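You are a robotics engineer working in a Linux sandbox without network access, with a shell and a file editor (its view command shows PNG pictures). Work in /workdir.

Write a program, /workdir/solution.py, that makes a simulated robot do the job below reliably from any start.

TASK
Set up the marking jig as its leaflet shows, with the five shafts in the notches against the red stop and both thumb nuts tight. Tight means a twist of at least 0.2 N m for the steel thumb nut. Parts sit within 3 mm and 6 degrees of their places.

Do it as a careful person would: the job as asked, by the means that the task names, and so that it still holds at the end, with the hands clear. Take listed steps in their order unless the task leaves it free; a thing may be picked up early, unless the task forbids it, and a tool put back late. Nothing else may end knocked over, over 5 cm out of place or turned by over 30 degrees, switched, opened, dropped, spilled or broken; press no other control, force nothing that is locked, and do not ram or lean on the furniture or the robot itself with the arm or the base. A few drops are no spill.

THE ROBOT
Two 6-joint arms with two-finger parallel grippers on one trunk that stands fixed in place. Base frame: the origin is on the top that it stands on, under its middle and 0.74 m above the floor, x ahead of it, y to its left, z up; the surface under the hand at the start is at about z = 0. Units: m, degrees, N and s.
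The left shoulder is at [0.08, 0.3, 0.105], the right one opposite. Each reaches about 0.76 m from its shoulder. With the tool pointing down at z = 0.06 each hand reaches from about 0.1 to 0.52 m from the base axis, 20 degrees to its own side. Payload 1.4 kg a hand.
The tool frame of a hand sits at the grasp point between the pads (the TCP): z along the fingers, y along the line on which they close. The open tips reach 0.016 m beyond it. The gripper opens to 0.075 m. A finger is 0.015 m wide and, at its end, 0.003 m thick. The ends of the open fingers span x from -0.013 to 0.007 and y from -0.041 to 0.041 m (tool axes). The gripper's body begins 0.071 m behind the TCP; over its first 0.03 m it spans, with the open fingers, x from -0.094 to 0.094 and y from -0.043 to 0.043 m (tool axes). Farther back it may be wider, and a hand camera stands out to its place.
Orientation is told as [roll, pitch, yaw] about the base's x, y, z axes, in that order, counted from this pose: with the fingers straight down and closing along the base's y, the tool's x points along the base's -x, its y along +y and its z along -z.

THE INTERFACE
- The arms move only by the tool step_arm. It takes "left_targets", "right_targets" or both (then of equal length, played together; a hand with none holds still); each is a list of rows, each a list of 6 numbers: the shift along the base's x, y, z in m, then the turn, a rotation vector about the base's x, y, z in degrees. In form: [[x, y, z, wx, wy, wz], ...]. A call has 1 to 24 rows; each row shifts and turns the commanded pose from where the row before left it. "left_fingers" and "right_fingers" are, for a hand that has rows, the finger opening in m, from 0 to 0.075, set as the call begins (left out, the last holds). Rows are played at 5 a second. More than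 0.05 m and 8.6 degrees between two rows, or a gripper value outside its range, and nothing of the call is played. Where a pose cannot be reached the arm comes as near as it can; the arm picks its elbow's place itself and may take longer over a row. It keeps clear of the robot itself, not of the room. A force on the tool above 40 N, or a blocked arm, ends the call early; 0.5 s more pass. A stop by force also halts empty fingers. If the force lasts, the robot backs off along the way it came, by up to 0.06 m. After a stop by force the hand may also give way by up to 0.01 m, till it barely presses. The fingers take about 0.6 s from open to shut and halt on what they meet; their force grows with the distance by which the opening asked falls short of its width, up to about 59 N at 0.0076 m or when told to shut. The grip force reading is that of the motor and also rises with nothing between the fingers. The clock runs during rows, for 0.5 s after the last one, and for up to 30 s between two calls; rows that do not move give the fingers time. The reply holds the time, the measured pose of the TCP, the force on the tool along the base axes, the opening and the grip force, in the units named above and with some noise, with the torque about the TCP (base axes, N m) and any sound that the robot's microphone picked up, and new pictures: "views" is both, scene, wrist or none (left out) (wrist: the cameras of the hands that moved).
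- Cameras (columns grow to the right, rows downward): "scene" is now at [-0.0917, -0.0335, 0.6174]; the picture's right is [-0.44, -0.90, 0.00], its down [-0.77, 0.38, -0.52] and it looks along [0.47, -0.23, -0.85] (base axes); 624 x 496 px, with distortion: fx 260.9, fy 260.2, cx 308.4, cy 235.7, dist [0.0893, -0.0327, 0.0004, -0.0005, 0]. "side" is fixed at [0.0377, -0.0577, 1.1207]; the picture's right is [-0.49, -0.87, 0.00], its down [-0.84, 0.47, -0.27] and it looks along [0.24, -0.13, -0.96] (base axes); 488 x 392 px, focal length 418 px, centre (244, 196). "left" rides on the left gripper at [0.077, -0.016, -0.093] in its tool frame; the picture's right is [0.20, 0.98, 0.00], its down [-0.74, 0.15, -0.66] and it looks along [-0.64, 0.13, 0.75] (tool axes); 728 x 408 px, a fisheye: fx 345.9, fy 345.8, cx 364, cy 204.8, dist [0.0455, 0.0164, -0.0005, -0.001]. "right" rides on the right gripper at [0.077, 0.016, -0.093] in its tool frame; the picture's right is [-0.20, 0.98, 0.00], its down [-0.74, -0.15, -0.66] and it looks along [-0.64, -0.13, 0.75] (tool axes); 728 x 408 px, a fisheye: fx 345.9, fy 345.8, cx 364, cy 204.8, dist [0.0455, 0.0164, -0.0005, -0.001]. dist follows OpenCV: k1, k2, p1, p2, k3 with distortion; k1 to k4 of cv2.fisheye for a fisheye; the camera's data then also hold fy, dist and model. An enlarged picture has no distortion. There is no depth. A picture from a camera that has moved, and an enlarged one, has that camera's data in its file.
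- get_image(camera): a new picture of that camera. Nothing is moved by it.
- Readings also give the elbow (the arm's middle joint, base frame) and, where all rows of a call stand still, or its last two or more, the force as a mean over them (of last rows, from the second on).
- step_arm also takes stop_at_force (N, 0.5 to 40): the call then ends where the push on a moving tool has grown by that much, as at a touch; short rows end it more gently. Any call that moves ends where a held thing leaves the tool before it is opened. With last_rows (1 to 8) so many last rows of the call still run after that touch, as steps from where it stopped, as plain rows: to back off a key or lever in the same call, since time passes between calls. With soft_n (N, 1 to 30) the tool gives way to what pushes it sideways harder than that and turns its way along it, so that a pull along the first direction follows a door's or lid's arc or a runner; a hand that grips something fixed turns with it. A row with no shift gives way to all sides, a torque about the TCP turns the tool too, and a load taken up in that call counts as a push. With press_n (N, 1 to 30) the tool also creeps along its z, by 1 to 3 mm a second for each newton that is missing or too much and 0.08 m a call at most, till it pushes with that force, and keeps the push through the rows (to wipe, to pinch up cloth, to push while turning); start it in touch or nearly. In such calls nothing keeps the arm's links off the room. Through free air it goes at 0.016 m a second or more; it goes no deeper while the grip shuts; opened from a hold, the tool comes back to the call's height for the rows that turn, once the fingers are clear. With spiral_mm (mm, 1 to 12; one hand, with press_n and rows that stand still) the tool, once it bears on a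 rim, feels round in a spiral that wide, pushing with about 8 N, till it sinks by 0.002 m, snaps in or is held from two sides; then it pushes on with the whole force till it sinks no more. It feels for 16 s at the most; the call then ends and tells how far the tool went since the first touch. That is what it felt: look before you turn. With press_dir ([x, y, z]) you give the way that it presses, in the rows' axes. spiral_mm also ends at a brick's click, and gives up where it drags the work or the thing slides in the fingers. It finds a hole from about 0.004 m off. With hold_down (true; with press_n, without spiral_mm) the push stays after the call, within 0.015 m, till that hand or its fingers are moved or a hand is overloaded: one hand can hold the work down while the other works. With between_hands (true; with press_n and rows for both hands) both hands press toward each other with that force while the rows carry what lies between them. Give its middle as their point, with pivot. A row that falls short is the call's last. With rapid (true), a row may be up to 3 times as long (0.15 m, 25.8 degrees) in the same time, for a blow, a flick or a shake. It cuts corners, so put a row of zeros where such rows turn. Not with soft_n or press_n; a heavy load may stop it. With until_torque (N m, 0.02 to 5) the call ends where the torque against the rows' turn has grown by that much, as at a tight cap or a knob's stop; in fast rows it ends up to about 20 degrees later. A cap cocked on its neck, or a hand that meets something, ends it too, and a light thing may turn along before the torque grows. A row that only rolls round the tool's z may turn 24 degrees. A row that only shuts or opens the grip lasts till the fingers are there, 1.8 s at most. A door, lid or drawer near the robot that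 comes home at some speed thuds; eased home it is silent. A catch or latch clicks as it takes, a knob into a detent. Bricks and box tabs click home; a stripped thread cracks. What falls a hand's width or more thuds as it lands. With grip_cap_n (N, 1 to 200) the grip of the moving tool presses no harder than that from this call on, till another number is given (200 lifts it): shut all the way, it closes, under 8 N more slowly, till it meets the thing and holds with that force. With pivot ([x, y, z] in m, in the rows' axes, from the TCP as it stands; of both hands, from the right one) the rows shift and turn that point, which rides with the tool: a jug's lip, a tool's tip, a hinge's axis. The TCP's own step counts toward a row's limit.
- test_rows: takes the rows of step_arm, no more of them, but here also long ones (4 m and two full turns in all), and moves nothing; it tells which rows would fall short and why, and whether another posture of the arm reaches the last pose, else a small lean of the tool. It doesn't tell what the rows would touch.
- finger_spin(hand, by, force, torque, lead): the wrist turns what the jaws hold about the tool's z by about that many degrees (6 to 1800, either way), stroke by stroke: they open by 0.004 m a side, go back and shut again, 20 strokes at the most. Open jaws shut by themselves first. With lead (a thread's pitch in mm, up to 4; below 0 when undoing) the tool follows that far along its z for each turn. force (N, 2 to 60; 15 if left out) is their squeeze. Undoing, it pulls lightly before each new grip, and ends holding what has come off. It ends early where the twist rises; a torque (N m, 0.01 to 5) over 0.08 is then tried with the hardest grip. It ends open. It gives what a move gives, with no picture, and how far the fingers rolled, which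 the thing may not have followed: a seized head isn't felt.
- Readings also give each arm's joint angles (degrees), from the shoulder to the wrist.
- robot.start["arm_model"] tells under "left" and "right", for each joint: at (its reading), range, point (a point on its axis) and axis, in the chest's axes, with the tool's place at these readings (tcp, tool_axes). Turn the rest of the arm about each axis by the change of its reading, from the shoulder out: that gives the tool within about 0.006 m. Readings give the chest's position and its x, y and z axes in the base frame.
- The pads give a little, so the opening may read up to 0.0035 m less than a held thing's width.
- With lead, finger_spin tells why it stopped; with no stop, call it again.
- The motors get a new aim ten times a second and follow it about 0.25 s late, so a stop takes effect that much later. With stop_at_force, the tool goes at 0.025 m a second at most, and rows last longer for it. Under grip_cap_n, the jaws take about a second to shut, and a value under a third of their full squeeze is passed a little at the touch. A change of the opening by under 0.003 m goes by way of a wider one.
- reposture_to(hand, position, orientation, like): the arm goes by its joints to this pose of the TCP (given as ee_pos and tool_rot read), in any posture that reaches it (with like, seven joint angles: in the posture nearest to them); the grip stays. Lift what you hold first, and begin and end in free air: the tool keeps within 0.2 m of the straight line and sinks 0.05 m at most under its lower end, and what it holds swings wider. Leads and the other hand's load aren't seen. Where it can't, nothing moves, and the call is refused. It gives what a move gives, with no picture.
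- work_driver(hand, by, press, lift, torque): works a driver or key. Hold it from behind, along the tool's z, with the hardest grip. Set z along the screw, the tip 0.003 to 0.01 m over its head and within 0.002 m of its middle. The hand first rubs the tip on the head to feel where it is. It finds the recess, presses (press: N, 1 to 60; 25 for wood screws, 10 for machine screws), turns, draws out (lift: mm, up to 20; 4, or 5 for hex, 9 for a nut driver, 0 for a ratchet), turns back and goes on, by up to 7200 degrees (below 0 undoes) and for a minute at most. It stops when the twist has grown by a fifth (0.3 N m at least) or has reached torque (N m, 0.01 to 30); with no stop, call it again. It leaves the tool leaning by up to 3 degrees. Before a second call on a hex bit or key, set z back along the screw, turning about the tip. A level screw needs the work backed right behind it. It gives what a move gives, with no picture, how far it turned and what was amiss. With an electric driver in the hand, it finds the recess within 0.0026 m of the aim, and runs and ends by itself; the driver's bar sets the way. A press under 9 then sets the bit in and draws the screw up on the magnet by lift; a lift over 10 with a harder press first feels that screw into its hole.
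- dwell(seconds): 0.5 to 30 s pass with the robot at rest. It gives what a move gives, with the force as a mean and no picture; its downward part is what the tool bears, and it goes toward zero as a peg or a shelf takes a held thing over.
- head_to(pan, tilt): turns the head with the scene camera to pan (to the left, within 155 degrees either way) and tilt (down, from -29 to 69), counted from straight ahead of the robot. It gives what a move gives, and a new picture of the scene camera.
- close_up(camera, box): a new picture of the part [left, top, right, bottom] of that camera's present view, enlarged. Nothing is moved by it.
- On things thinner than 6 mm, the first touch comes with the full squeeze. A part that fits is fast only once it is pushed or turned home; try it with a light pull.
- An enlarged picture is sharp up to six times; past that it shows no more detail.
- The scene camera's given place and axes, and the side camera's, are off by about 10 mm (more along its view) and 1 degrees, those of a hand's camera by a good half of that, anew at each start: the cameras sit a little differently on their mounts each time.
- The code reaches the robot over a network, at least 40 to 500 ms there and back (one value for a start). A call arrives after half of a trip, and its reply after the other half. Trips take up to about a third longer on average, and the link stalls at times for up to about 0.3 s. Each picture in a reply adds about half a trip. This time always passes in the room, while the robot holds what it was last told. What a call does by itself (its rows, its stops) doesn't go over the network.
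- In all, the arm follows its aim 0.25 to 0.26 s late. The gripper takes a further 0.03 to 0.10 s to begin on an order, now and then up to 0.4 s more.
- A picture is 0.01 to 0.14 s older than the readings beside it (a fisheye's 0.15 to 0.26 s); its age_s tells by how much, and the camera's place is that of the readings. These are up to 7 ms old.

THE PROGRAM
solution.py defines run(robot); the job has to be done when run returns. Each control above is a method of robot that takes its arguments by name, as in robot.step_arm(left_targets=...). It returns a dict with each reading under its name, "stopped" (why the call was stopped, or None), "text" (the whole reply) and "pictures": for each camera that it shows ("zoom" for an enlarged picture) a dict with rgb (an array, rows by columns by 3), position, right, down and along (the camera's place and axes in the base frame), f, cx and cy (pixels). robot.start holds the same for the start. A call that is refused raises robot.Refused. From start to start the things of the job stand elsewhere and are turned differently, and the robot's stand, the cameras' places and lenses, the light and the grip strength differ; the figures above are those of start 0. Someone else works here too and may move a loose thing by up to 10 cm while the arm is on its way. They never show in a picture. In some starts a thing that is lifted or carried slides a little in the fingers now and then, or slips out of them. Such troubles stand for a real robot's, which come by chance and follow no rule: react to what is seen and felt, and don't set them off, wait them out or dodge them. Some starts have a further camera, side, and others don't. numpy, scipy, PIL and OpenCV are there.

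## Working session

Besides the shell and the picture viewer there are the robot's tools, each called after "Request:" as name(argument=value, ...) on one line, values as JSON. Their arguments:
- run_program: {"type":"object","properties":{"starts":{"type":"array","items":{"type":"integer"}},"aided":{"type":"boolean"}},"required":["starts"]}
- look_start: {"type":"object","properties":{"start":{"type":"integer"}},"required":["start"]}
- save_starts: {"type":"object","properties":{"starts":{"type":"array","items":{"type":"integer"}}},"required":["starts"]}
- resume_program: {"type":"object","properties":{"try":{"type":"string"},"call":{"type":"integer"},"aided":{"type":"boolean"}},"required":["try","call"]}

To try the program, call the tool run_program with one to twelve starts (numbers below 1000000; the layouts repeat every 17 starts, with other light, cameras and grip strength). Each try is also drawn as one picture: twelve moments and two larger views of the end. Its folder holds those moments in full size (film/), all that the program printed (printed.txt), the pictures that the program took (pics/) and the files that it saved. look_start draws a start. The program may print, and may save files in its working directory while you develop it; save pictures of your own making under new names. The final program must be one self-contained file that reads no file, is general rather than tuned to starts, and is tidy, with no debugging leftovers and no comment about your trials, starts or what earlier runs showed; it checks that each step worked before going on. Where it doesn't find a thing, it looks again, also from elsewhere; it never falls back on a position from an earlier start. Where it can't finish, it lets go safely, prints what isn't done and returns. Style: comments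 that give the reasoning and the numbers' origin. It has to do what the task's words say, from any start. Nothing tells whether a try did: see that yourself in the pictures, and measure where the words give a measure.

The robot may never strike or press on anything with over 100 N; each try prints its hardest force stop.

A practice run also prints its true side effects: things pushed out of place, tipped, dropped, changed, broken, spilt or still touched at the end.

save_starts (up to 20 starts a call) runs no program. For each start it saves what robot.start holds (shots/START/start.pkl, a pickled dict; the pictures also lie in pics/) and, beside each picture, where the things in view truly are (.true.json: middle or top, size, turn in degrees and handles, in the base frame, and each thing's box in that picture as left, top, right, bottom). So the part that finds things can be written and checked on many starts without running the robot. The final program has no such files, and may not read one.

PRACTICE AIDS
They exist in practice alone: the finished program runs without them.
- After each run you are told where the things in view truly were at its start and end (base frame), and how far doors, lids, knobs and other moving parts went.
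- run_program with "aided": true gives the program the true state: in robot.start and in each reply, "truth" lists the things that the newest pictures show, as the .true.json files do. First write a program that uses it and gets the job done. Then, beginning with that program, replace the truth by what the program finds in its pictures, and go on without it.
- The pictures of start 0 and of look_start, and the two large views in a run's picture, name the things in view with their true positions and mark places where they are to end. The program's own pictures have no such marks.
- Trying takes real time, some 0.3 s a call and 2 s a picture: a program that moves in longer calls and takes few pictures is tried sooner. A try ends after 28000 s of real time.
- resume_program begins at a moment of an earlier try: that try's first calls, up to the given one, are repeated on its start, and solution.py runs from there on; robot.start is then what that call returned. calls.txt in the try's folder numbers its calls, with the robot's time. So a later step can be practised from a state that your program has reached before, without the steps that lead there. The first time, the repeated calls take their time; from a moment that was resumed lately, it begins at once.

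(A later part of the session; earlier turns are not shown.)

```bash
cd /workdir; cat src/f_arm.py src/g_rig.py
```

```text
# ---------------------------------------------------------------------------
# The arm's links, from robot.start["arm_model"]. Both arms are alike but for the
# signs of their readings; here the joints are: swivel, shoulder, elbow, wrist
# pitch, wrist sideways and roll. All is written for stacks of postures.
# ---------------------------------------------------------------------------

DOWN = np.diag([-1.0, 1, -1, 1])    # the tool's axes at roll, pitch, yaw = 0
SHOULDER = np.array([0.020, 0, 0.105])
UPPER_ARM, FOREARM, CRANK = 0.264, np.hypot(0.245, 0.060), np.arctan2(0.060, 0.245)
WRIST_DROP = 0.074                  # from the pitch axis to where the last two axes meet
WRIST = np.array([-0.044, 0, -0.1663])    # that point in the tool's frame: the fingers are cranked
# The joints' ranges. The elbow is kept 20 degrees from straight, where the arm loses its grip on the path.
LOWEST = np.array([-145, -70, 34, -88, -80, -118]) * DEG
HIGHEST = np.array([145, 118, 175, 88, 80, 118]) * DEG


class Arm:
    def __init__(self, side):
        self.base = np.array([0.06, 0.3 * side, 0])

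    def links(self, q):
        """The poses of the six joints and of the tool."""
        q = np.moveaxis(q, -1, 0)
        joints = [pose(self.base) @ turned(2, q[0])]
        for offset, axis, angle in ((SHOULDER, 1, q[1]), (UPPER_ARM * Z, 1, q[2] - CRANK),
                                    (FOREARM * Z, 1, q[3] + CRANK - np.pi),
                                    (-WRIST_DROP * Z, 0, q[4]), (0 * Z, 2, q[5])):
            joints.append(joints[-1] @ pose(offset) @ turned(axis, angle))
        return joints + [joints[-1] @ DOWN @ pose(-WRIST)]

    def tool(self, q):
        return self.links(q)[-1]

    def joints(self, T):
        """The posture that puts the tool at T; out of reach, the elbow comes out straight."""
        wrist = T[..., :3, :3] @ WRIST + T[..., :3, 3] - self.base
        swivel = np.arctan2(wrist[..., 1], wrist[..., 0])
        R = turned(2, -swivel) @ T @ DOWN
        pitch, roll = np.arctan2(R[..., 0, 2], R[..., 2, 2]), np.arctan2(R[..., 1, 0], R[..., 1, 1])
        out = np.hypot(wrist[..., 0], wrist[..., 1]) + WRIST_DROP * np.sin(pitch) - SHOULDER[0]
        up = wrist[..., 2] + WRIST_DROP * np.cos(pitch) - SHOULDER[2]
        cosine = (out ** 2 + up ** 2 - UPPER_ARM ** 2 - FOREARM ** 2) / (2 * UPPER_ARM * FOREARM)
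        bend = np.arccos(np.clip(cosine, -1, 1))
        shoulder = np.arctan2(out, up) - np.arctan2(FOREARM * np.sin(bend), UPPER_ARM + FOREARM * np.cos(bend))
        return np.stack([swivel, shoulder, bend + CRANK, pitch - shoulder - bend - CRANK + np.pi,
                         np.arcsin(np.clip(-R[..., 1, 2], -1, 1)), roll], axis=-1)

    @staticmethod
    def leeway(q):
        """How far the posture is from the nearest end of a range."""
        return np.minimum(q - LOWEST, HIGHEST - q).min(-1)

    def jacobian(self, q):
        *joints, tool = self.links(q)
        axes = np.array([T[:3, axis] for T, axis in zip(joints, (2, 1, 1, 1, 0, 2))])
        return np.c_[np.cross(axes, tool[:3, 3] - np.array(joints)[:, :3, 3]), axes].T


# ---------------------------------------------------------------------------
# The robot: its head and its two hands.
# ---------------------------------------------------------------------------

class Trouble(Exception):
    """A step did not go as it should."""


class Head(Carrier):
    def __init__(self, rig):
        # The task gives 10 mm, more along the view, and 1 degree.
        super().__init__(rig.belief, np.r_[np.array([10, 10, 20]) * MM, np.ones(3) * DEG])
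        self.rig, self.read = rig, np.eye(4)

    def update(self):
        self.basis = carry_over(self.read[:3, :3], np.zeros(3))
        self.T = twisted(self.read, self.basis @ self.errors)

    def overview(self, pan):
        """The bench in ten pictures, each enlarged some four times."""
        whole = self.rig.call("head_to", pan=pan, tilt=60)["pictures"]["scene"]
        self.read = camera_pose(whole)
        self.update()
        # From 22 degrees above the line of sight (the leaflet) to 27 below (the mast's foot).
        rows = np.linspace(*whole["cy"] + whole["f"] * np.tan(np.array([-22, 27]) * DEG), 3)
        columns = np.linspace(0, whole["rgb"].shape[1], 6)
        tiles = []
        for (top, bottom), (left, right) in itertools.product(*map(itertools.pairwise, (rows, columns))):
            box = [max(left - 8, 0), top - 6, min(right + 8, columns[-1]), bottom + 6]
            tiles.append(self.rig.close_up("scene", box))
        return Overview(tiles, self, inverse(self.read))


class Hand(Carrier):
    # The readings come from the motors, and the tool truly lies elsewhere. Pictures of fixed things
    # from many postures are met to 0.5 mm by errors of these sizes: the joints' offsets, their sag
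    # under gravity, the place and tilt of the arm's base, and a rest that changes with the posture.
    SLACK = np.r_[np.full(3, 0.8 * MM), np.full(3, 0.15 * DEG)]
    SIGMAS = np.r_[np.array([0.6, 0.9, 0.6, 2.5, 1.6, 2.4, 0.2, 0.2, 0.3, 0.4]) * DEG,
                   np.array([9, 9, 4]) * MM, DEG, DEG, SLACK]
    LEVERS = np.array([0.4, 0.25, 0.1, 0.1])    # the usual levers of gravity, joints two to five
    LAG = 0.22 * DEG                            # friction leaves each joint this far behind its aim
    BOX = [114, 0, 614, 408]                    # the part of the fisheye's picture around the fingers

    def __init__(self, rig, name, side):
        super().__init__(rig.belief, self.SIGMAS)
        self.rig, self.name, self.arm = rig, name, Arm(side)
        self.q = self.stand = self.width = None
        self.heading = np.zeros(6)    # the way each joint moved last
        self.nominal = None           # the camera's pose in the tool's frame, as given ...
        self.mount = None             # ... and as it truly is
        self.held = None

    def take(self, reply):
        R = Rotation.from_euler("xyz", reply[self.name + "_tool_rot"], degrees=True).as_matrix()
        self.width = reply[self.name + "_grip_width"]
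        self.arrive(pose(reply[self.name + "_ee_pos"], R) @ DOWN)

    def arrive(self, read):
        q = self.arm.joints(read)
        if self.q is not None:
            self.forget(1 - np.exp(-np.linalg.norm(q - self.q) / (30 * DEG)), self.SLACK)
        self.q = q
        self.update()

    def update(self):
        base = pose(self.arm.base)
        self.stand = twisted(base, np.r_[self.errors[10:15], 0]) @ inverse(base)
        self.T, joints = self.tool(self.q), self.arm.jacobian(self.q + self.errors[:6])
        tilts = carry_over(np.eye(3), self.T[:3, 3] - self.arm.base)[:, :5]
        self.basis = np.c_[joints, joints[:, 1:5] * self.loads(self.q), tilts, np.eye(6)]

    def loads(self, q):
        return -self.arm.jacobian(q)[2, 1:5] / self.LEVERS

    def tool(self, q):
        """Where the tool truly is when the joints read q."""
        bent = q + self.errors[:6] + np.r_[0, self.errors[6:10] * self.loads(q), 0]
        return twisted(self.stand @ self.arm.tool(bent), self.errors[15:])

    def posture(self, T):
        """About what the joints read with the tool truly at T, or at each of a stack."""
        return self.arm.joints(inverse(self.stand) @ T) - self.errors[:6]

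    def aim(self, T):
        """Just what the joints read with the tool truly at T."""
        q = rough = self.posture(T)
        for _ in range(3):
            q = q + rough - self.posture(self.tool(q))
        return q

    @property
    def solids(self):
        return [Solid(fingers_shape(round(self.width / MM)), self.T), Solid(SHAPES["palm"], self.T)]

    @property
    def trunk(self):
        """What stands on the bench of this arm, and its upper arm."""
        turret, upper = self.stand @ np.array(self.arm.links(self.q)[:2])
        return [Solid(SHAPES["foot"], self.stand @ pose(self.arm.base)),
                Solid(SHAPES["turret"], turret), Solid(SHAPES["upper arm"], upper)]

    def rows(self, path, pace=1.0):
        """The rows that lead the readings from here through the postures of path.

        A row goes 40 mm and 7 degrees at most, times pace. A joint that turns round is
        given its lag on top, so that it moves as far as it should.
        """
        postures, before = [self.q], self.heading.copy()
        for q in path:
            start = postures[-1]
            probes = self.arm.tool(np.linspace(start, q, 9))
            steps = np.array([twist_to(a, b) for a, b in itertools.pairwise(probes)]).reshape(8, 2, 3)
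            count = 8 * (np.linalg.norm(steps, axis=2) / [40 * MM, 7 * DEG]).max() / pace
            postures += list(np.linspace(start, q, int(count) + 2)[1:])
        aims = [self.q]
        for a, b in itertools.pairwise(postures):
            self.heading = np.where(np.abs(b - a) > 0.03 * DEG, np.sign(b - a), self.heading)
            aims.append(b + self.LAG * (self.heading - before))
        return [(twist_to(a, b) / [1, 1, 1, DEG, DEG, DEG]).tolist()
                for a, b in itertools.pairwise(self.arm.tool(np.array(aims)))]

    def line(self, T):
        """The postures on the straight way to the true pose T."""
        start = self.arm.tool(self.q)
        twist = twist_to(start, self.arm.tool(self.aim(T)))
        count = int(max(np.linalg.norm(twist[:3]) / (12 * MM), np.linalg.norm(twist[3:]) / (6 * DEG))) + 1
        return [self.arm.joints(twisted(start, twist * (k + 1) / count)) for k in range(count)]

    def play(self, rows, opening=None, **options):
        return self.rig.play({self: rows}, opening, **options)

    def slide(self, T, pace=1.0, **options):
        """Straight to T. The last row lets the arm come to rest."""
        return self.play(self.rows(self.line(T), pace) + [STILL], **options)

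    def settle(self, T, within=0.6 * MM):
        """Straight to T, and on until the readings agree. A degree counts as 2 mm."""
        for _ in range(4):
            off = twist_to(self.T, T)
            if max(np.linalg.norm(off[:3]), np.linalg.norm(off[3:]) / DEG * 2 * MM) < within:
                return
            self.slide(T)

    def grip(self, opening, **options):
        return self.play([STILL] * 3, opening, **options)

    def picture(self):
        picture = self.rig.close_up(self.name, self.BOX)
        if self.nominal is None:
            self.nominal = self.mount = inverse(self.arm.tool(self.q)) @ camera_pose(picture)
        self.arrive(camera_pose(picture) @ inverse(self.nominal))
        return picture

    def view(self):
        return View(self.picture(), self, self.mount)

    def calibrate(self):
        """Finds how the camera truly sits, from the outline of the fingers at two openings."""
        # The task gives a good half of 10 mm and 1 degree, more along the view.
        fingers, doubt = np.eye(4), spread((5.5, 4.5, 6.5), 0.4)
        for opening in (WIDE, 0.04):
            self.grip(opening)
            view = View(self.picture(), Solid(None, np.eye(4)), self.nominal)
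            seen = view.locate(fingers_shape(round(self.width / MM, 1)), fingers, doubt, [])
            if seen.support < 0.7:
                return False
            fingers, doubt = seen.T, seen.doubt
        self.mount = inverse(fingers) @ self.nominal
        return True


STILL = [0.0] * 6
WIDE = 0.075


class Rig:
    def __init__(self, robot):
        self.robot, self.belief = robot, Belief()
        self.head, self.hands = Head(self), [Hand(self, "left", 1), Hand(self, "right", -1)]
        for hand in self.hands:
            hand.take(robot.start)

    def call(self, control, **arguments):
        reply = getattr(self.robot, control)(**arguments)
        for hand in self.hands:
            hand.take(reply)
        return reply

    def close_up(self, camera, box):
        return self.robot.close_up(camera=camera, box=[round(edge) for edge in box])["pictures"]["zoom"]

    def play(self, rows, opening=None, **options):
        """Plays each hand's rows, 24 to a call. A stop that was not asked for is Trouble."""
        count, reply = max(map(len, rows.values())), None
        for first in range(0, count, 24):
            arguments = dict(options)
            for hand, own in rows.items():
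                arguments[hand.name + "_targets"] = (own + [STILL] * (count - len(own)))[first:first + 24]
                if opening is not None:
                    arguments[hand.name + "_fingers"] = float(np.clip(opening, 0, WIDE))
            reply = self.call("step_arm", **arguments)
            if reply["stopped"]:
                if not options:
                    raise Trouble(f"the move was stopped: {reply['stopped']}")
                break
        return reply
```

```bash
cd /workdir; cat src/h_bench.py
```

```text
# ---------------------------------------------------------------------------
# The bench: what lies on it, and where there is room.
# ---------------------------------------------------------------------------

def disc(radius):
    return cv2.getStructuringElement(cv2.MORPH_ELLIPSE, (2 * radius + 1,) * 2)


class Terrain:
    """The heights over the bench in mm, one cell to the mm; 255 stands for a wall."""
    CORNER, SIZE = np.array([-0.25, -0.95]), np.array([1050, 1750])

    def __init__(self, solids, ground=None):
        self.maps = {0: np.zeros(self.SIZE, np.uint8) if ground is None else ground.copy()}
        for solid in solids:
            for planes, corners in zip(solid.shape.planes, solid.shape.corners):
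                self.paint(planes @ inverse(solid.T), *self.cells(apply(solid.T, corners)))

    def cells(self, points):
        return [((points[..., k] - self.CORNER[k]) / MM + 0.5).clip(0, self.SIZE[k] - 1).astype(np.int32)
                for k in (0, 1)]

    def paint(self, planes, i, j):
        window = np.s_[i.min():i.max() + 1, j.min():j.max() + 1]
        x, y = (index * MM + corner for index, corner in zip(np.ogrid[window], self.CORNER))
        top, bottom = np.inf, -np.inf
        for a, b, c, d in np.unique(planes, axis=0):
            z = -(a * x + b * y + d) / (c if abs(c) > 1e-9 else 1e-9)
            top, bottom = (np.minimum(top, z), bottom) if c > -1e-9 else (top, np.maximum(bottom, z))
        height = np.where(top > bottom, np.rint(top / MM), 0).clip(0, 255).astype(np.uint8)
        self.maps[0][window] = np.maximum(self.maps[0][window], height)

    def room(self, points, margin=0):
        """How high points are over all that lies within margin (mm) of them; a margin below 0 forgives."""
        if margin not in self.maps:
            self.maps[margin] = (cv2.dilate if margin > 0 else cv2.erode)(self.maps[0], disc(abs(margin)))
        heights = self.maps[margin][tuple(self.cells(points))]
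        return np.where(heights == 255, -1, points[..., 2] - heights * MM)

    def bears(self, shape, T):
        """Whether a thing can rest at T: what it touches has to lie all around under its middle."""
        points = apply(T, shape.skin(4 * MM))
        touching = (points[self.room(points, 2) < 2.5 * MM, :2] - T[:2, 3]) / MM
        if not len(touching):
            return False
        return cv2.pointPolygonTest(cv2.convexHull(touching.astype(np.float32)), (0, 0), True) > -4


class Kind(NamedTuple):
    count: int
    colour: str
    turn: int             # degrees about the vertical after which its outline is the same again
    attitudes: tuple      # the ways it may lie: turns about its x and y in degrees, and what they cost


UPRIGHT = ((0, 0, 0),)
KINDS = {    # in the order of the search: large things first, since small ones may lie on them
    "plate": Kind(1, "dark", 180, UPRIGHT),
    "board": Kind(1, "pale", 180, UPRIGHT),
    "rack": Kind(1, "pale", 180, UPRIGHT),
    "leaflet": Kind(2, "pale", 360, UPRIGHT),
    "bar": Kind(1, "brass", 180, UPRIGHT),
    "stop": Kind(1, "red", 180, ((0, 0, 0), (90, 0, 0.03))),
    "rail": Kind(2, "steel", 180, ((0, 0, 0), (90, 0, 0.03), (-90, 0, 0.03))),
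    "shaft": Kind(5, "steel", 180, ((0, 90, 0), (0, 78, 0.04), (0, 102, 0.04))),
    "sleeve": Kind(2, "brass", 180, ((0, 0, 0), (0, 90, 0.02))),
    "nut": Kind(2, "steel", 360, ((0, 0, 0), (0, 180, 0), (0, 28, 0.05), (0, 56, 0.02), (0, 90, 0.02),
                                 (0, 122, 0.05), (0, 150, 0.05))),
    "dowel": Kind(2, "steel", 180, ((0, 0, 0), (0, 90, 0.02))),
}
FIXTURES = ("plate", "board", "rack", "leaflet")
RODS = ("shaft", "sleeve", "nut", "dowel")
SOCKETS = {    # where things are kept: 10 mm deep in holes, over pegs, in the rack's notches
    ("plate", "dowel"): [pose(np.array([x, y, 21]) * MM) for x, y in HOLES],
    ("board", "dowel"): [pose(np.array([x, y, 21]) * MM) for x, y in BOARD_HOLES],
    ("board", "nut"): [pose(np.array([x, y, 23.5]) * MM) for x, y in BOARD_HOLES + [(0, -28), (0, 28)]],
    ("board", "sleeve"): [pose(np.array([x, y, 29.5]) * MM) for x, y in BOARD_HOLES + [(0, -28), (0, 28)]],
    ("rack", "shaft"): [pose(np.array([x, 0, 20]) * MM) @ turned(0, np.pi / 2) for x in NOTCHES],
}
MAST = Solid(SHAPES["mast"], pose())


@functools.cache
def attitudes(kind):
    """The costs and poses in which kind may lie on the bench. From one to the next, its ends move by 4 mm."""
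    found, turn_range = [], KINDS[kind].turn * DEG
    for roll, pitch, cost in KINDS[kind].attitudes:
        attitude = turned(1, pitch * DEG) @ turned(0, roll * DEG)
        corners = apply(attitude, SHAPES[kind].hull)
        attitude[2, 3] = 0 if kind in FIXTURES else -corners[:, 2].min()
        count = int(turn_range * np.linalg.norm(corners[:, :2], axis=1).max() / (4 * MM))
        headings = np.linspace(0, turn_range, count, endpoint=False)
        if kind in RODS and pitch % 180 == 0:
            headings = [0]
        elif kind == "leaflet":    # it faces its reader
            headings = headings[np.cos(headings) > 0.97]
        found += [(cost, turned(2, heading) @ attitude) for heading in headings]
    return found


class Bench:
    def __init__(self, rig):
        self.rig, self.belief = rig, rig.belief
        self.things = []
        self.mistakes = []    # kinds and places of what a near look did not bear out
        self.clutter = np.zeros(Terrain.SIZE, np.uint8)    # the heights of all that has no model

    def all(self, *kinds):
        return [thing for thing in self.things if thing.kind in kinds]

    @property
    def robot(self):
        return [MAST] + [solid for hand in self.rig.hands for solid in hand.trunk + hand.solids]

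    def but(self, *bodies):
        """All that can hide something, but for these."""
        robot = [solid for hand in self.rig.hands for solid in hand.solids + hand.trunk[1:]]
        return [thing for thing in self.things if thing not in bodies] + robot

    def terrain(self, *without):
        standing = [thing for thing in self.things if thing not in without and thing.parent not in self.rig.hands]
        return Terrain(standing + [MAST] + [hand.trunk[1] for hand in self.rig.hands], self.clutter)

    def add(self, body, doubt):
        self.things.append(body)
        self.belief.enrol(body, doubt)

    def remove(self, body):
        self.things.remove(body)
        self.belief.drop(body)

    def sight(self, view, body, need=0.6):
        """Looks for body near its place. If the picture bears it out, the belief learns from that."""
        doubt = self.belief.between(body, view.carrier)
        seen = view.locate(body.shape, body.T, doubt, self.but(body))
        if seen.support >= need:
            self.belief.learn(body, view.carrier, twist_to(body.T, seen.T), doubt, seen.doubt)
        return seen

    def sketches(self, view, kind):
        """Slides drawings of kind over the pixels of its colour. Returns scores, costs and poses."""
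        shape, spec, maps = SHAPES[kind], KINDS[kind], view.edge_maps(4)
        coloured = cv2.dilate(view.colours[spec.colour].astype(np.uint8), disc(4))
        coloured &= 1 - cv2.erode(view.shadow(self.all(kind) + self.robot), disc(8))
        if kind != "leaflet":    # a small thing can lean against the foot of a wall or a leaflet
            coloured &= 1 - cv2.erode(view.colours["vast"] | view.shadow(self.all("leaflet")), np.ones((81, 81)))
        # Other things lie on a fixture, and the sides of steel mirror the bench.
        filled = coloured | view.colours["other"] & (kind in FIXTURES) | ~view.covered & (kind == "leaflet")
        pixels = np.argwhere(coloured[::4, ::4])[:, ::-1] * 4
        patches = pixels // 228 @ [1, 1000]    # within 16 cm a drawing hardly changes
        found = []
        for patch, (cost, attitude) in itertools.product(np.unique(patches), attitudes(kind)):
            spots = pixels[patches == patch]
            middle = spots.mean(0, keepdims=True)
            T = pose(view.ground(middle, attitude[2, 3])[0], attitude[:3, :3])
            core = view.project(apply(T, shape.core))[0] - middle
            spots = spots[view.read(filled, spots + core[:, None]).mean(0) > (0.8 if kind in FIXTURES else 0.5)]
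            if len(spots):
                _, drawing, normals = view.ballot(shape, T, [], 60)
                if not len(drawing):
                    continue
                scores = view.score(maps, drawing + (spots - middle)[:, None], normals) - cost
                best = np.argsort(-scores)[:12]
                found += zip(scores[best], itertools.repeat(cost), view.ground(spots[best], T[2, 3]),
                             itertools.repeat(T[:3, :3]))
        return [(cost, pose(*where)) for _, cost, *where in sorted(found, key=lambda sketch: -sketch[0])[:3000]]

    def guesses(self, view, kind, terrain):
        """Distinct poses in which a thing of this kind may lie, each with its cost and its covariance."""
        taken, guesses = [], []
        for cost, T in self.sketches(view, kind):
            near = [other for other in taken if np.linalg.norm(other[:3, 3] - T[:3, 3]) < 9 * MM]
            if len(near) > 2 or any(np.trace(other[:3, :3].T @ T[:3, :3]) > 2.97 for other in near):
                continue
            taken.append(T)
            for rested in [T] if kind in FIXTURES else self.rests(view, kind, T, terrain):
                if cost > 0.03:    # it leans on something
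                    doubt = spread((50, 50, 4), 8)
                else:
                    doubt = spread((50, 50, 1 if rested[2, 3] > T[2, 3] else 0.5),
                                   (3, 3, 5) if kind in RODS else (0.4, 0.4, 3))
                guesses.append((cost, rested, doubt))
                if kind == "plate":
                    guesses.append((cost, rested @ turned(2, np.pi), doubt))
            if len(taken) >= (4 if kind in FIXTURES else 12) * KINDS[kind].count:
                break
        for holder in self.things:
            for T in SOCKETS.get((holder.kind, kind), []):
                guesses.append((-0.12 if kind == "dowel" else -0.03, holder.T @ T, spread((1.5, 1, 0.5), 1)))
        return guesses

    def rests(self, view, kind, T, terrain):
        """The poses on the line of sight to T at which a thing comes to lie on what is there already."""
        rise = (view.T[:3, 3] - T[:3, 3]) / (view.T[2, 3] - T[2, 3])
        poses = shifted(np.tile(T, (45, 1, 1)), np.arange(45)[:, None] * MM * rise)
        free = terrain.room(apply(poses, SHAPES[kind].skin(4 * MM)), -2).min(1) > -0.5 * MM
        return poses[free & np.r_[True, ~free[:-1]]]

    def fit(self, view, kind, T, doubt):
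        """The Sighting of a thing that an overview's drawing has put at T."""
        body = Body(kind, T)
        self.add(body, doubt)
        doubt, others = self.belief.between(body, view.carrier), self.but(body)
        self.remove(body)
        starts = [T]
        if kind in FIXTURES:    # it lies within 4 mm of that line of sight, but the camera's height is unsure
            sight = np.r_[unit(T[:3, 3] - view.T[:3, 3]), 0, 0, 0]
            across = (np.diag([1, 1, 1, 0, 0, 0]) - np.outer(sight, sight)) / (4 * MM) ** 2
            starts = view.search(body.shape, T, np.linalg.inv(np.linalg.inv(doubt) + across), others)[0]
        return max((view.refine(body.shape, start, T, doubt, others, 5) for start in starts),
                   key=lambda seen: seen.merit)

    def discover(self, view, kind):
        """Adds the things of this kind that are still unknown, as far as the overview shows them."""
        shape, terrain, fits = SHAPES[kind], self.terrain(), []
        strange = view.colours["other"] & ~self.explained(view, 3)
        for cost, T, doubt in self.guesses(view, kind, terrain):
            seen = self.fit(view, kind, T, doubt)
            covers = view.shadow([Solid(shape, seen.T)])
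            if seen.support < 0.3 or kind != "leaflet" and view.covered[covers > 0].mean() < 0.9:
                continue
            # A look-alike within some other thing borrows known edges, or has more of that thing around it.
            fresh = view.score(view.edge_maps(4), *view.ballot(shape, seen.T, self.but(), 60)[1:])
            x, y, w, h = cv2.boundingRect(covers)
            window = np.s_[max(y - 9, 0):y + h + 9, max(x - 9, 0):x + w + 9]
            around = cv2.dilate(covers[window], disc(8)) > cv2.dilate(covers[window], disc(4))
            cost += 0.5 * strange[window][around].mean()
            cost += 0.15 * (1 - seen.count / len(view.samples(shape, seen.T, [])[0]))    # for what is hidden
            cost += 0.2 * any(kind == named and np.linalg.norm(place - seen.T[:3, 3]) < 12 * MM
                              for named, place in self.mistakes)
            if kind not in FIXTURES and not terrain.bears(shape, seen.T):
                cost += 0.15
            fits.append(((seen.merit + fresh) / 2 - cost, seen, T, doubt, covers > 0))
            if DEBUG: DEBUG.append((kind, fits[-1][0], seen, fresh, strange[window][around].mean(), cost))
        for score, seen, T, doubt, covers in sorted(fits, key=lambda fit: -fit[0]):
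            twin = view.shadow(self.all(kind))[covers].mean() > 0.35
            if DEBUG and not twin: DEBUG[0](kind, score)
            if score > 0.45 and not twin and len(self.all(kind)) < KINDS[kind].count:
                body = Body(kind, T)
                self.add(body, doubt)
                before = self.belief.between(body, view.carrier)
                seen = view.refine(shape, seen.T, T, before, self.but(body), 2)
                self.belief.learn(body, view.carrier, twist_to(T, seen.T), before, seen.doubt)
                view.erase(*view.samples(shape, body.T, self.but(body))[1:3])

    def explained(self, view, rim):
        """The pixels within rim of a known thing, or within 20 mm of the robot, which is known less well."""
        robot = cv2.dilate(view.shadow(self.robot), np.ones((57, 57)))
        return (cv2.dilate(view.shadow(self.things), disc(rim)) | robot) > 0

    def survey(self, view, kinds=KINDS):
        """Checks what is known against an overview, and seeks in it what is missing."""
        for kind in kinds:
            gone = []
            for thing in self.all(kind):
                if thing.parent not in self.rig.hands:
                    # What sits on the plate is partly hidden, and was seen from near when it was set.
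                    need = 0.25 if thing.parent else 0.5
                    seen = self.sight(view, thing, max(need, 0.5))
                    if seen.support < need and seen.count > 30:
                        gone.append(thing)
                        self.remove(thing)
            riders = [thing for thing in self.things if thing.parent in gone]
            self.things = [thing for thing in self.things if thing not in riders]
            if len(self.all(kind)) < KINDS[kind].count:
                self.discover(view, kind)
            for rider in riders:
                if self.all(kind):
                    rider.parent = self.all(kind)[0]
                    self.things.append(rider)
                else:
                    self.belief.drop(rider)

    def chart(self, view):
        """Maps all that is not bench and has no model, as high as it could be and still look like this."""
        other = cv2.dilate(view.colours["other"].astype(np.uint8), disc(3)) | ~view.covered
        strange = (view.colours["other"] & ~self.explained(view, 6)).astype(np.uint8)
        strange = cv2.morphologyEx(strange, cv2.MORPH_OPEN, disc(3))
        cells = np.moveaxis(np.indices((*Terrain.SIZE // 5, 1)), 0, -1)[:, :, 0]
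        points = (5 * cells + [2, 2, 0]) * MM + [*Terrain.CORNER, 0]
        heights, standing = np.zeros(cells.shape[:2], np.uint8), None
        for z in range(0, 260, 10):
            pixels = view.project(points + z * MM * Z)[0]
            if z <= 20:    # the sides of a low steel thing do not show, only its top
                heights[view.read(strange, pixels) > 0] = 35
            standing = view.read(strange, pixels) if z == 0 else standing & view.read(other, pixels)
            heights[standing > 0] = min(max(z + 10, 35), 255)
        self.clutter = cv2.dilate(np.kron(heights, np.ones((5, 5), np.uint8)), disc(4))
DEBUG = None
```

```bash
cd /workdir; cat src/i_plan.py; cat t17.py t18.py t19.py; cat dev.py; cat solution.py
```

```text
# ---------------------------------------------------------------------------
# Planning: which hand takes a part, how, and whether it has to be put down on
# the way, to turn it over or to pass it to the other hand.
# ---------------------------------------------------------------------------

class Grip(NamedTuple):
    width: float     # mm
    spots: list      # the point of the part (x, z) that is held, the point of the pad (x, z) on it, the cost


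DEEP, TIP = (-1, 8), (1, 12)
GRIPS = {
    "dowel": Grip(8, [((0, 10), DEEP, 0), ((0, 12), TIP, 0.4), ((0, 10), (1, 13.5), 1)]),
    "sleeve": Grip(18, [((0, 7), DEEP, 0), ((0, 5), (-1, 9.5), 0.1), ((0, 7), TIP, 0.5)]),
    "nut": Grip(26, [((0, 4), (0, 9), 0), ((0, 3), (0, 11.5), 0.3), ((0, 2), (3, 11.5), 0.5),
                     ((0, 2), (-2, 12), 0.5)]),
    "shaft": Grip(12, [((0, along), (1, depth), (along / 30) ** 2 + 0.2 * (depth - 11.5))
                       for along in (0, 12, 24, 36) for depth in (11.5, 13)]),
    # A long part that is held off its middle tries to turn in the pads.
    "stop": Grip(15, [((along, 3), DEEP, (along / 25) ** 2) for along in (0, -15, 15, -30, 30)]),
    "rail": Grip(16, [((along, height), DEEP, (along / 25) ** 2 + 0.1 * (height + 0.5))
                      for along in (0, -16, 16, -32, 32) for height in (-0.5, 2.5)]),
    "bar": Grip(20, [((along, height), (1, 11.5), (along / 25) ** 2 + 0.3 * height)
                     for along in (0, -15, 15, -30, 30) for height in (0, 2)]),
}
GAP = 5    # mm between a pad and the part, as the fingers come and go


@functools.cache
def holds(kind):
    """The tool's poses in a part's frame, their costs, and the turns that leave the part as it is."""
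    poses, costs = [], []
    for angle, ((x, z), (u, w), cost) in itertools.product(np.arange(-180, 180, 7.5), GRIPS[kind].spots):
        poses.append(pose((x * MM, 0, z * MM)) @ turned(1, angle * DEG) @ DOWN @ pose((-u * MM, 0, -w * MM)))
        costs.append(cost)
    turns = turned(2, np.arange(0, 360, 15 if kind in RODS else 180) * DEG)
    if kind not in ("nut", "rail"):
        turns = np.concatenate([turns, turns @ turned(0, np.pi)])
    return np.array(poses), np.array(costs), turns


@functools.cache
def hand_points(opening):
    return np.vstack([fingers_shape(opening).skin(5 * MM), SHAPES["palm"].skin(16 * MM),
                      SHAPES["camera"].skin(16 * MM)])


def levelled(kind, T):
    """A rod is the same after any turn about its axis: this turns its y level."""
    return T @ turned(2, np.arctan2(T[2, 1], T[2, 0])) if kind in RODS else T


class Leg(NamedTuple):
    cost: float
    hand: Hand
    part: Body
    grip: np.ndarray      # the tool's pose in the part's frame
    goal: np.ndarray      # the part's pose when it is let go
    last: bool            # whether that is its seat


class Planner:
    LEG = 2.0    # what one more leg costs, where a lean of 40 degrees costs 1

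    def __init__(self, bench, part):
        self.bench, self.part, self.kind, self.hands = bench, part, part.kind, bench.rig.hands
        self.terrain = bench.terrain(part)

    def rate(self, hand, tools, rise):
        """The cost of each pose of the tool; it must be reached from rise above."""
        costs, width = np.full(len(tools), np.inf), GRIPS[self.kind].width
        # The fingers come straight down, so they must close nearly level.
        some = np.flatnonzero((tools[:, 2, 2] < -np.cos(46 * DEG)) & (np.abs(tools[:, 2, 1]) < np.sin(18 * DEG)))
        q, above = hand.posture(tools[some]), hand.posture(shifted(tools[some], rise * Z))
        leeway = np.minimum(Arm.leeway(q), Arm.leeway(above))
        costs[some] = ((np.arccos(-tools[some, 2, 2].clip(-1, 1)) / (40 * DEG)) ** 2 + 8 * tools[some, 2, 1] ** 2
                       + 0.6 * np.maximum(1 - leeway / (8 * DEG), 0) ** 2 + 0.05 * q[:, 5] ** 2)
        costs[some[leeway < 0]] = np.inf
        corners = np.vstack([fingers_shape(width).hull, SHAPES["palm"].hull, SHAPES["camera"].hull])
        some = np.flatnonzero(costs < np.inf)
        costs[some[self.terrain.room(apply(tools[some], corners), 2).min(1) < 0.9 * MM]] = np.inf
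        some = np.flatnonzero(costs < np.inf)
        points = apply(tools[some], hand_points(width + 2 * GAP))
        for margin, cost in ((12, 0.2), (6, 0.8), (2, np.inf)):
            tight = self.terrain.room(points, margin).min(1) < 0.9 * MM
            some, points = some[tight], points[tight]
            costs[some] += cost
        return costs

    def options(self, T, rise):
        """For each hand and hold, the least cost of holding the part at T, and the tool's pose for that."""
        poses, _, turns = holds(self.kind)
        tools = levelled(self.kind, T) @ turns[:, None] @ poses
        costs = np.array([self.rate(hand, tools.reshape(-1, 4, 4), rise).reshape(tools.shape[:2])
                          for hand in self.hands])
        return costs.min(1), tools[costs.argmin(1), np.arange(len(poses))]

    def stations(self):
        """Free places on the bench: the pose in which the part is let go, and that in which it ends."""
        free = cv2.distanceTransform((self.bench.terrain().maps[0] == 0).astype(np.uint8), cv2.DIST_L2, 5)
        spots = np.array([(x, y, 0) for x in np.arange(0.1, 0.5, 0.01) for y in np.arange(-0.55, 0.5, 0.01)])
        radii = np.array([np.linalg.norm(spots - hand.arm.base, axis=1) for hand in self.hands])
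        awkward = np.maximum(np.abs(radii - 0.33) - 0.1, 0)
        room = np.minimum(free[tuple(self.terrain.cells(spots))] * MM, 0.07)
        chosen = []
        for merit in (room - awkward.max(0), room - awkward[0], room - awkward[1]) * 2:
            for spot in chosen:
                merit = np.where(np.linalg.norm(spots - spot, axis=1) < 0.06, -1, merit)
            chosen.append(spots[merit.argmax()])
        shape = self.part.shape
        for spot, (tilt, ends) in itertools.product(chosen, RESTS.get(self.kind, [(0, 0)])):
            round_ = self.kind in RODS and tilt % 180 == 0
            for heading in [0] if round_ else range(0, 360 if self.kind == "nut" else 180, 30):
                pair = [turned(2, heading * DEG) @ turned(1, angle * DEG) for angle in (tilt, ends)]
                pair = [shifted(T, spot - apply(T, shape.hull)[:, 2].min() * Z) for T in pair]
                if self.terrain.room(apply(pair[0], shape.skin(6 * MM)), 12).min() > -MM:
                    yield pair

    def leg(self, picks, drops, onward, last):
        """The best first leg to one of drops, from where it costs onward to the end."""
        totals = picks[0] + holds(self.kind)[1] + np.array([costs for costs, _ in drops]) + onward[:, None, None]
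        drop, side, hold = np.unravel_index(totals.argmin(), totals.shape)
        grip = inverse(self.part.T) @ picks[1][side, hold]
        return Leg(totals.min(), self.hands[side], self.part, grip, drops[drop][1][side, hold] @ inverse(grip), last)

    def picks(self):
        return self.options(self.part.T, 25 * MM)

    def direct(self, seat, rise):
        return self.leg(self.picks, [self.options(seat, rise)], np.zeros(1), True)

    def roundabout(self, seat, rise):
        """The first leg of the cheapest way over up to three stations; with no seat, of the way to any."""
        stations = list(self.stations()) if self.picks[0].min() < np.inf else []
        if not stations:
            return Leg(np.inf, None, self.part, None, None, False)
        drops = [self.options(T, 15 * MM) for T, _ in stations]
        onward = np.zeros(len(stations))
        if seat is not None:
            again = np.array([drop[0] if np.allclose(T, ends) else self.options(ends, 25 * MM)[0]
                              for drop, (T, ends) in zip(drops, stations)]) + holds(self.kind)[1] + self.LEG
            between = np.array([(again + costs).min((1, 2)) for costs, _ in drops]).T
            onward = (again + self.options(seat, rise)[0]).min((1, 2))
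            for _ in range(2):
                onward = np.minimum(onward, (between + onward).min(1))
        return self.leg(self.picks, drops, onward, False)


# The tilts at which a rod may be let go, and at which it then ends. A nut's centre of mass lies 2.5 mm
# off its middle, toward the head: it rights itself from 32 degrees and stays on its rim from 73 to 118.
RESTS = {"dowel": [(0, 0), (90, 90)], "sleeve": [(0, 0), (90, 90)], "shaft": [(90, 90)],
         "nut": [(0, 0), (18, 0), (104, 90), (180, 180)]}


class Seat(NamedTuple):
    kind: str
    T: np.ndarray     # in the plate's frame
    travel: float     # how far the part goes straight down after it first meets the jig


def seats(kind, places, height, travel, attitude=np.eye(4)):
    return [Seat(kind, pose(np.array([x, y, height]) * MM) @ attitude, travel * MM) for x, y in places]


STEPS = [    # the leaflet's steps 2 to 8; step 1, the plate, is in place
    seats("dowel", HOLES, 21, 10),
    seats("stop", [(0, 53)], 28, 24),
    seats("rail", [(0, y) for y in PIN_ROWS], 25, 13),
    seats("sleeve", STUDS, 29.5, 52),
    seats("shaft", [(x, -4.5) for x in NOTCHES], 37.5, 6, turned(0, np.pi / 2)),
    seats("bar", [(0, -5)], 51, 21),
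    seats("nut", STUDS, 73.5, 2),
]
import dat,pickle,time,sys
from lib import *
from montage import montage
class Fake:
    def __init__(s,V): s.start=V[0]['r']
ims=[]
def setup(s):
    V,t=dat.load(s); rig=Rig(Fake(V)); rig.head.read=camera_pose(V[0]['pic']); rig.head.update()
    view=Overview([v['pic'] for v in V[1:9]],rig.head,inverse(rig.head.read))
    return rig,Bench(rig),view,t
if __name__=='__main__':
  for s in map(int,sys.argv[1:]):
    t0=time.time(); rig,b,view,t=setup(s); t1=time.time(); c=view.colours; t2=time.time(); view.edge_maps(4); print(t1-t0,t2-t1,time.time()-t2,view.size)
    im=view.rgb[:,:,::-1].clip(0,255).astype('u1').copy(); m=np.zeros_like(im)
    for k,col in dict(other=(90,0,0),grey=(128,128,128),pale=(255,255,255),dark=(60,60,60),red=(0,0,255),brass=(0,200,255)).items(): m[c[k]]=col
    sh=view.shadow([MAST]+[x for h in rig.hands for x in h.trunk]); cv2.drawContours(im,cv2.findContours(sh,cv2.RETR_LIST,cv2.CHAIN_APPROX_NONE)[0],-1,(0,0,255),2)
    ims+=[im,m]
  montage(ims,'v/a.png',2,0.42)
import lib
from t17 import *
def compare(b,t):
    out=[]; off=np.median([b.all(k)[0].at-truth_body(x).at for x in t for k in ('bar','stop','plate') if KIND.get(x['name'])==k and b.all(k)],0)*[1,1,0]
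    for x in t:
        if x['name'] not in KIND: continue
        tb=truth_body(x); c=b.all(tb.kind)
        if not c: out.append((tb.kind,'MISSING')); continue
        m=min(c,key=lambda m:np.linalg.norm(m.at-tb.at-off)); out.append((tb.kind,m.at-tb.at,tb.at,x['tilt'],m))
    ok=[o for o in out if len(o)>2]
    good=[o for o in ok if np.linalg.norm(o[1]-off)<.02]
    A=np.array([[[1,0,-o[2][1]],[0,1,o[2][0]]] for o in good]).reshape(-1,3); d=np.array([o[1][:2] for o in good]).ravel()
    f=np.linalg.lstsq(A,d,rcond=None)[0]
    for o in out:
        if len(o)==2: print('   ',o); continue
        r=(o[1]-[f[0]-f[2]*o[2][1],f[1]+f[2]*o[2][0],0])*1e3; tilt=np.degrees(np.arccos(o[4].T[2,2]))
        if o[0]=='shaft': tilt=abs(tilt-90)
        if np.linalg.norm(r)>3.5 or abs(tilt-o[3])>8: print('   ',o[0],o[2]*1e3,r,round(tilt),o[3])
if __name__=='__main__':
  ims=[]
  for s in map(int,sys.argv[1:]):
    rig,b,view,t=setup(s); log={}; t0=time.time(); tt=[]
    def dbg(kind,score):
        log.setdefault(kind,[]).append(round(float(score),2))
    lib.DEBUG=[dbg]
    for kind in KINDS: b.discover(view,kind); tt.append(round(time.time()-t0)); 
    b.chart(view); view.__dict__.pop('colours'); pickle.dump(([(x.kind,x.T) for x in b.things],b.clutter),open(f'data/b{s}.pkl','wb')); print(s,tt,' '.join(f"{k}{v[:KINDS[k].count]}{v[KINDS[k].count:][:1]}" for k,v in log.items()).replace('0.','.').replace(', ',' '))
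    compare(b,t)
    import os
    for k in os.environ.get('K','').split():
        for d in sorted([d for d in lib.DEBUG[1:] if d[0]==k],key=lambda d:-d[1])[:16]: print(k,d[2].T[:3,3]*1e3,d[2].T[:3,2],np.array([d[1],d[2].support,d[3],d[4],d[5],d[2].surprise]),d[2].count)
    view.rgb=view.rgb.clip(0,255).astype('u1'); ims.append(draw(view,b.things,b.but(*b.things))[100:1050,400:2150])
  montage(ims[:4],'v/a.png',1 if len(ims)<3 else 2,1 if len(ims)<3 else 0.57)
import dat,pickle,time,sys
from lib import *
from t17 import Fake
def bench(s):
    V,t=dat.load(s); rig=Rig(Fake(V)); b=Bench(rig); L,b.clutter=pickle.load(open(f'data/b{s}.pkl','rb'))
    for k,T in L: b.things.append(Body(k,T))
    return b
def tilt(T): return round(np.degrees(np.arccos(np.clip(abs(T[2,2]),0,1))))
if __name__=='__main__':
  for s in map(int,sys.argv[1:]):
    b=bench(s); plate=b.all('plate')[0]; out=[]; t0=time.time()
    for step in STEPS:
      for seat in step:
        T=plate.T@seat.T; P=[Planner(b,x) for x in b.all(seat.kind) if x.parent is None]; txt=seat.kind+':'
        for n in range(5):
            leg=min((p.direct(T,seat.travel+.008) for p in P),key=lambda l:l.cost)
            if leg.cost>4: leg=min([leg]+[p.roundabout(T,seat.travel+.008) for p in P],key=lambda l:l.cost)
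            if leg.cost==np.inf: txt+=f' FAIL(pick {[round(p.picks[0].min(),1) for p in P]} seat {P[0].options(T,seat.travel+.008)[0].min():.1f})'; break
            txt+=f" {leg.hand.name[0]}{leg.cost:.1f}({tilt(leg.part.T@leg.grip)},{tilt(leg.goal@leg.grip)})"
            if leg.last: break
            G=leg.goal; a=round(np.degrees(np.arccos(np.clip(G[2,2],-1,1)))); e=dict(RESTS.get(seat.kind,[])).get(a,a); txt+=f'>{a}@{G[0,3]:.2f},{G[1,3]:.2f}'
            if e!=a: G=twisted(G,np.r_[0,0,0,unit(np.cross(Z,G[:3,2]))*(e-a)*DEG]); G[2,3]-=apply(G,leg.part.shape.hull)[:,2].min()
            leg.part.T=G; P=[Planner(b,leg.part)]
        leg.part.parent=plate; leg.part.T=T; out.append(txt)
    print(s,round(time.time()-t0),' | '.join(out),flush=True)
import numpy as np, cv2, pickle, time
from kin import *
class D:
    def __init__(s,robot):
        s.r=robot; s.last=robot.start; s.log=[]; s.kin={h:Kin(robot.start['arm_model'][h]) for h in ('left','right')}
    def call(s,name,**k):
        r=getattr(s.r,name)(**k)
        if 'left_ee_pos' in r: s.last=r
        s.log.append((name,k,{**s.last,'pictures':r.get('pictures',{}),'text':r.get('text'),'truth':r.get('truth')}))
        return r
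    def pose(s,h): return T(tool_R(s.last[h+'_tool_rot']),s.last[h+'_ee_pos'])
    def rows(s,d,w,v=0.03,wv=6,still=2):
        n=int(max(1,np.ceil(np.linalg.norm(d)/v),np.ceil(np.linalg.norm(w)/wv)))
        return [list(map(float,np.r_[d,w]/n))]*n+[[0.]*6]*still
    def rel(s,h,d,w=(0,0,0),v=0.03,wv=6,still=2,**k):
        rows=s.rows(np.array(d,float),np.array(w,float),v,wv,still)
        while rows:
            r=s.call('step_arm',**{h+'_targets':rows[:24]},**k); rows=rows[24:]
            if r['stopped']: print('STOP',r['stopped']); break
        return r
    def go(s,h,p,rpy,**k):
        M=s.pose(h); R=tool_R(rpy) if np.ndim(rpy)==1 else rpy
        return s.rel(h,np.array(p)-M[:3,3],np.degrees(Rot.from_matrix(R@M[:3,:3].T).as_rotvec()),**k)
    def show(s,h,tag=''):
        l=s.last; print(tag,l['clock'],l[h+'_ee_pos'],l[h+'_tool_rot'],'F',l[h+'_ft_force'],l[h+'_ft_torque'],'w',l[h+'_grip_width'],l[h+'_finger_force'],l[h+'_joint angles'])
    def dump(s): pickle.dump(s.log,open('log.pkl','wb'))
def qof(d,h): return np.radians(d.last[h+'_joint angles'])[J]
def jrows(k,q0,q1,v=0.045,wv=8):
    n=2
    while True:
        Ms=[k.fk(q0+(q1-q0)*t) for t in np.linspace(0,1,n+1)]
        rows=[np.r_[b[:3,3]-a[:3,3],np.degrees(Rot.from_matrix(b[:3,:3]@a[:3,:3].T).as_rotvec())] for a,b in zip(Ms,Ms[1:])]
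        if max(max(np.linalg.norm(r[:3])/v,np.linalg.norm(r[3:])/wv) for r in rows)<=1: return [list(map(float,r)) for r in rows]
        n+=1
def jmove(d,goals,**kw):
    rows={h:jrows(d.kin[h],qof(d,h),np.radians(q)) for h,q in goals.items()}
    n=max(map(len,rows.values()))+1
    rows={h:r+[[0.]*6]*(n-len(r)) for h,r in rows.items()}
    for i in range(0,n,24):
        r=d.call('step_arm',**{h+'_targets':x[i:i+24] for h,x in rows.items()},**kw)
        if r['stopped']: print('STOP',r['stopped']); break
    return r
import sys; sys.path.insert(0,'/workdir')
from dev import *
def run(robot):
    d=D(robot); h='right'; k=d.kin[h]; rng=np.random.default_rng(0); out=[]
    st={'q':qof(d,h)}
    def row(a,b):
        a,b=k.fk(a),k.fk(b); return [float(v) for v in np.r_[b[:3,3]-a[:3,3],np.degrees(Rot.from_matrix(b[:3,:3]@a[:3,:3].T).as_rotvec())]]
    def play(qs,tag):
        rows=[row(a,b) for a,b in zip([st['q']]+qs,qs)]; st['q']=qs[-1]
        r=d.call('step_arm',right_targets=rows); out.append((tag,np.degrees(qs[-1]),np.degrees(qof(d,h)),d.pose(h),k.fk(qs[-1]),r['right_ft_force'],r['clock']))
    for G in (T(DOWN,[0.33,-0.2,0.11]),):
        q0=k.ik(G)[0]; play([st['q']+(q0-st['q'])*t for t in np.linspace(.1,1,10)],'go')
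        for s in [1]*7+[-1]*14+[1]*7: play([st['q']+np.radians(0.15*s)],'step')
        for i in range(8):
            q=q0+np.radians(rng.normal(0,0.7,6)); play([q,q],'plain')
        for i in range(8):
            q=q0+np.radians(rng.normal(0,0.7,6)); play([q+np.radians(a) for a in (1,1,-.7,-.7,.45,.45,-.3,-.3,.15,.15,0)],'dither')
        for i in range(6):
            q=q0+np.radians(rng.normal(0,0.7,6)); play([q+np.radians(a) for a in (1.2,-1,.8,-.6,.4,-.2,0)],'fast')
        for i in range(3): play([st['q']]*3,'wait')
    pickle.dump(out,open('out.pkl','wb'))
```

```bash
cd /workdir; OMP_NUM_THREADS=1 K="plate leaflet" timeout 500 python t18.py 5 13 2>&1 | tail -70
```

```text
5 [6, 9, 14, 16, 16, 17, 28, 36, 37, 45, 47] plate[.1][] board[.88][.15] rack[.64][] leaflet[.86][] bar[.77][] stop[.88][.04] rail[.8 .76][.1] shaft[.87 .81 .79 .79 .64][.53] sleeve[.94 .93][.47] nut[.78 .59][.47] dowel[.91 .87][.58]
    ('plate', 'MISSING')
    nut [512. -56.  15.] [ 5.08 -0.44 -5.07] 122 122
plate [566.73 376.83  -3.31] [-0.01  0.01  1.  ] [0.1  0.31 0.43 0.53 0.26 1.57] 565
leaflet [542.65 457.67  -1.23] [-0.  0.  1.] [0.86 0.91 0.9  0.1  0.05 0.86] 354
leaflet [542.44 457.69  -1.01] [-0.  0.  1.] [0.86 0.91 0.9  0.1  0.05 0.42] 353
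leaflet [544.75 583.61  -0.86] [-0.  0.  1.] [0.64 0.73 0.79 0.23 0.12 0.32] 270
leaflet [545.42 608.6   -1.06] [-0.  0.  1.] [0.61 0.73 0.73 0.24 0.12 0.39] 250
leaflet [542.83 493.04  -0.69] [-0.  0.  1.] [0.56 0.66 0.73 0.26 0.13 0.48] 329
leaflet [553.43 460.26  -0.72] [0. 0. 1.] [0.47 0.74 0.77 0.55 0.27 2.17] 350
leaflet [565.73 461.33  -1.18] [-0.01  0.01  1.  ] [0.29 0.55 0.58 0.53 0.26 2.31] 356
13 [6, 9, 16, 19, 20, 20, 33, 41, 42, 51, 52] plate[.78][.33] board[.91][.19] rack[.7][] leaflet[.86 .27][.27] bar[.82][] stop[.83][] rail[.88 .82][.28] shaft[.9 .89 .85 .82 .69][.58] sleeve[.93 .9][.46] nut[.48 .47][.37] dowel[.42 .4][.38]
    ('dowel', 'MISSING')
    ('dowel', 'MISSING')
    shaft [132. 122.   6.] [ 0.21 -0.61 -0.01] 3 44
    nut [308.  -32.   23.5] [ 4.47 96.16 -0.29] 0 0
    nut [385.  -90.    9.5] [-16.   160.03  13.72] 0 0
plate [ 219.04 -243.64  -15.13] [0.02 0.   1.  ] [0.78 0.78 0.82 0.02 0.02 1.15] 550
plate [ 208.94 -243.43  -14.69] [ 0.01 -0.    1.  ] [0.35 0.48 0.57 0.31 0.17 1.01] 543
plate [227.1  507.88 -14.58] [-0.    0.02  1.  ] [0.33 0.32 0.45 0.08 0.06 1.8 ] 475
leaflet [434.25 478.14  -0.31] [-0. -0.  1.] [0.86 0.96 0.94 0.18 0.09 0.35] 380
leaflet [434.23 478.14  -0.29] [-0. -0.  1.] [0.86 0.96 0.94 0.18 0.09 0.3 ] 377
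leaflet [642.79 131.53  -0.13] [0. 0. 1.] [0.27 0.58 0.73 0.77 0.38 0.29] 224
leaflet [642.75 131.51  -0.1 ] [0. 0. 1.] [0.27 0.58 0.73 0.77 0.39 0.25] 223
leaflet [648.55 108.42  -0.02] [-0.  0.  1.] [-0.04  0.33  0.38  0.77  0.38  1.56] 127
```

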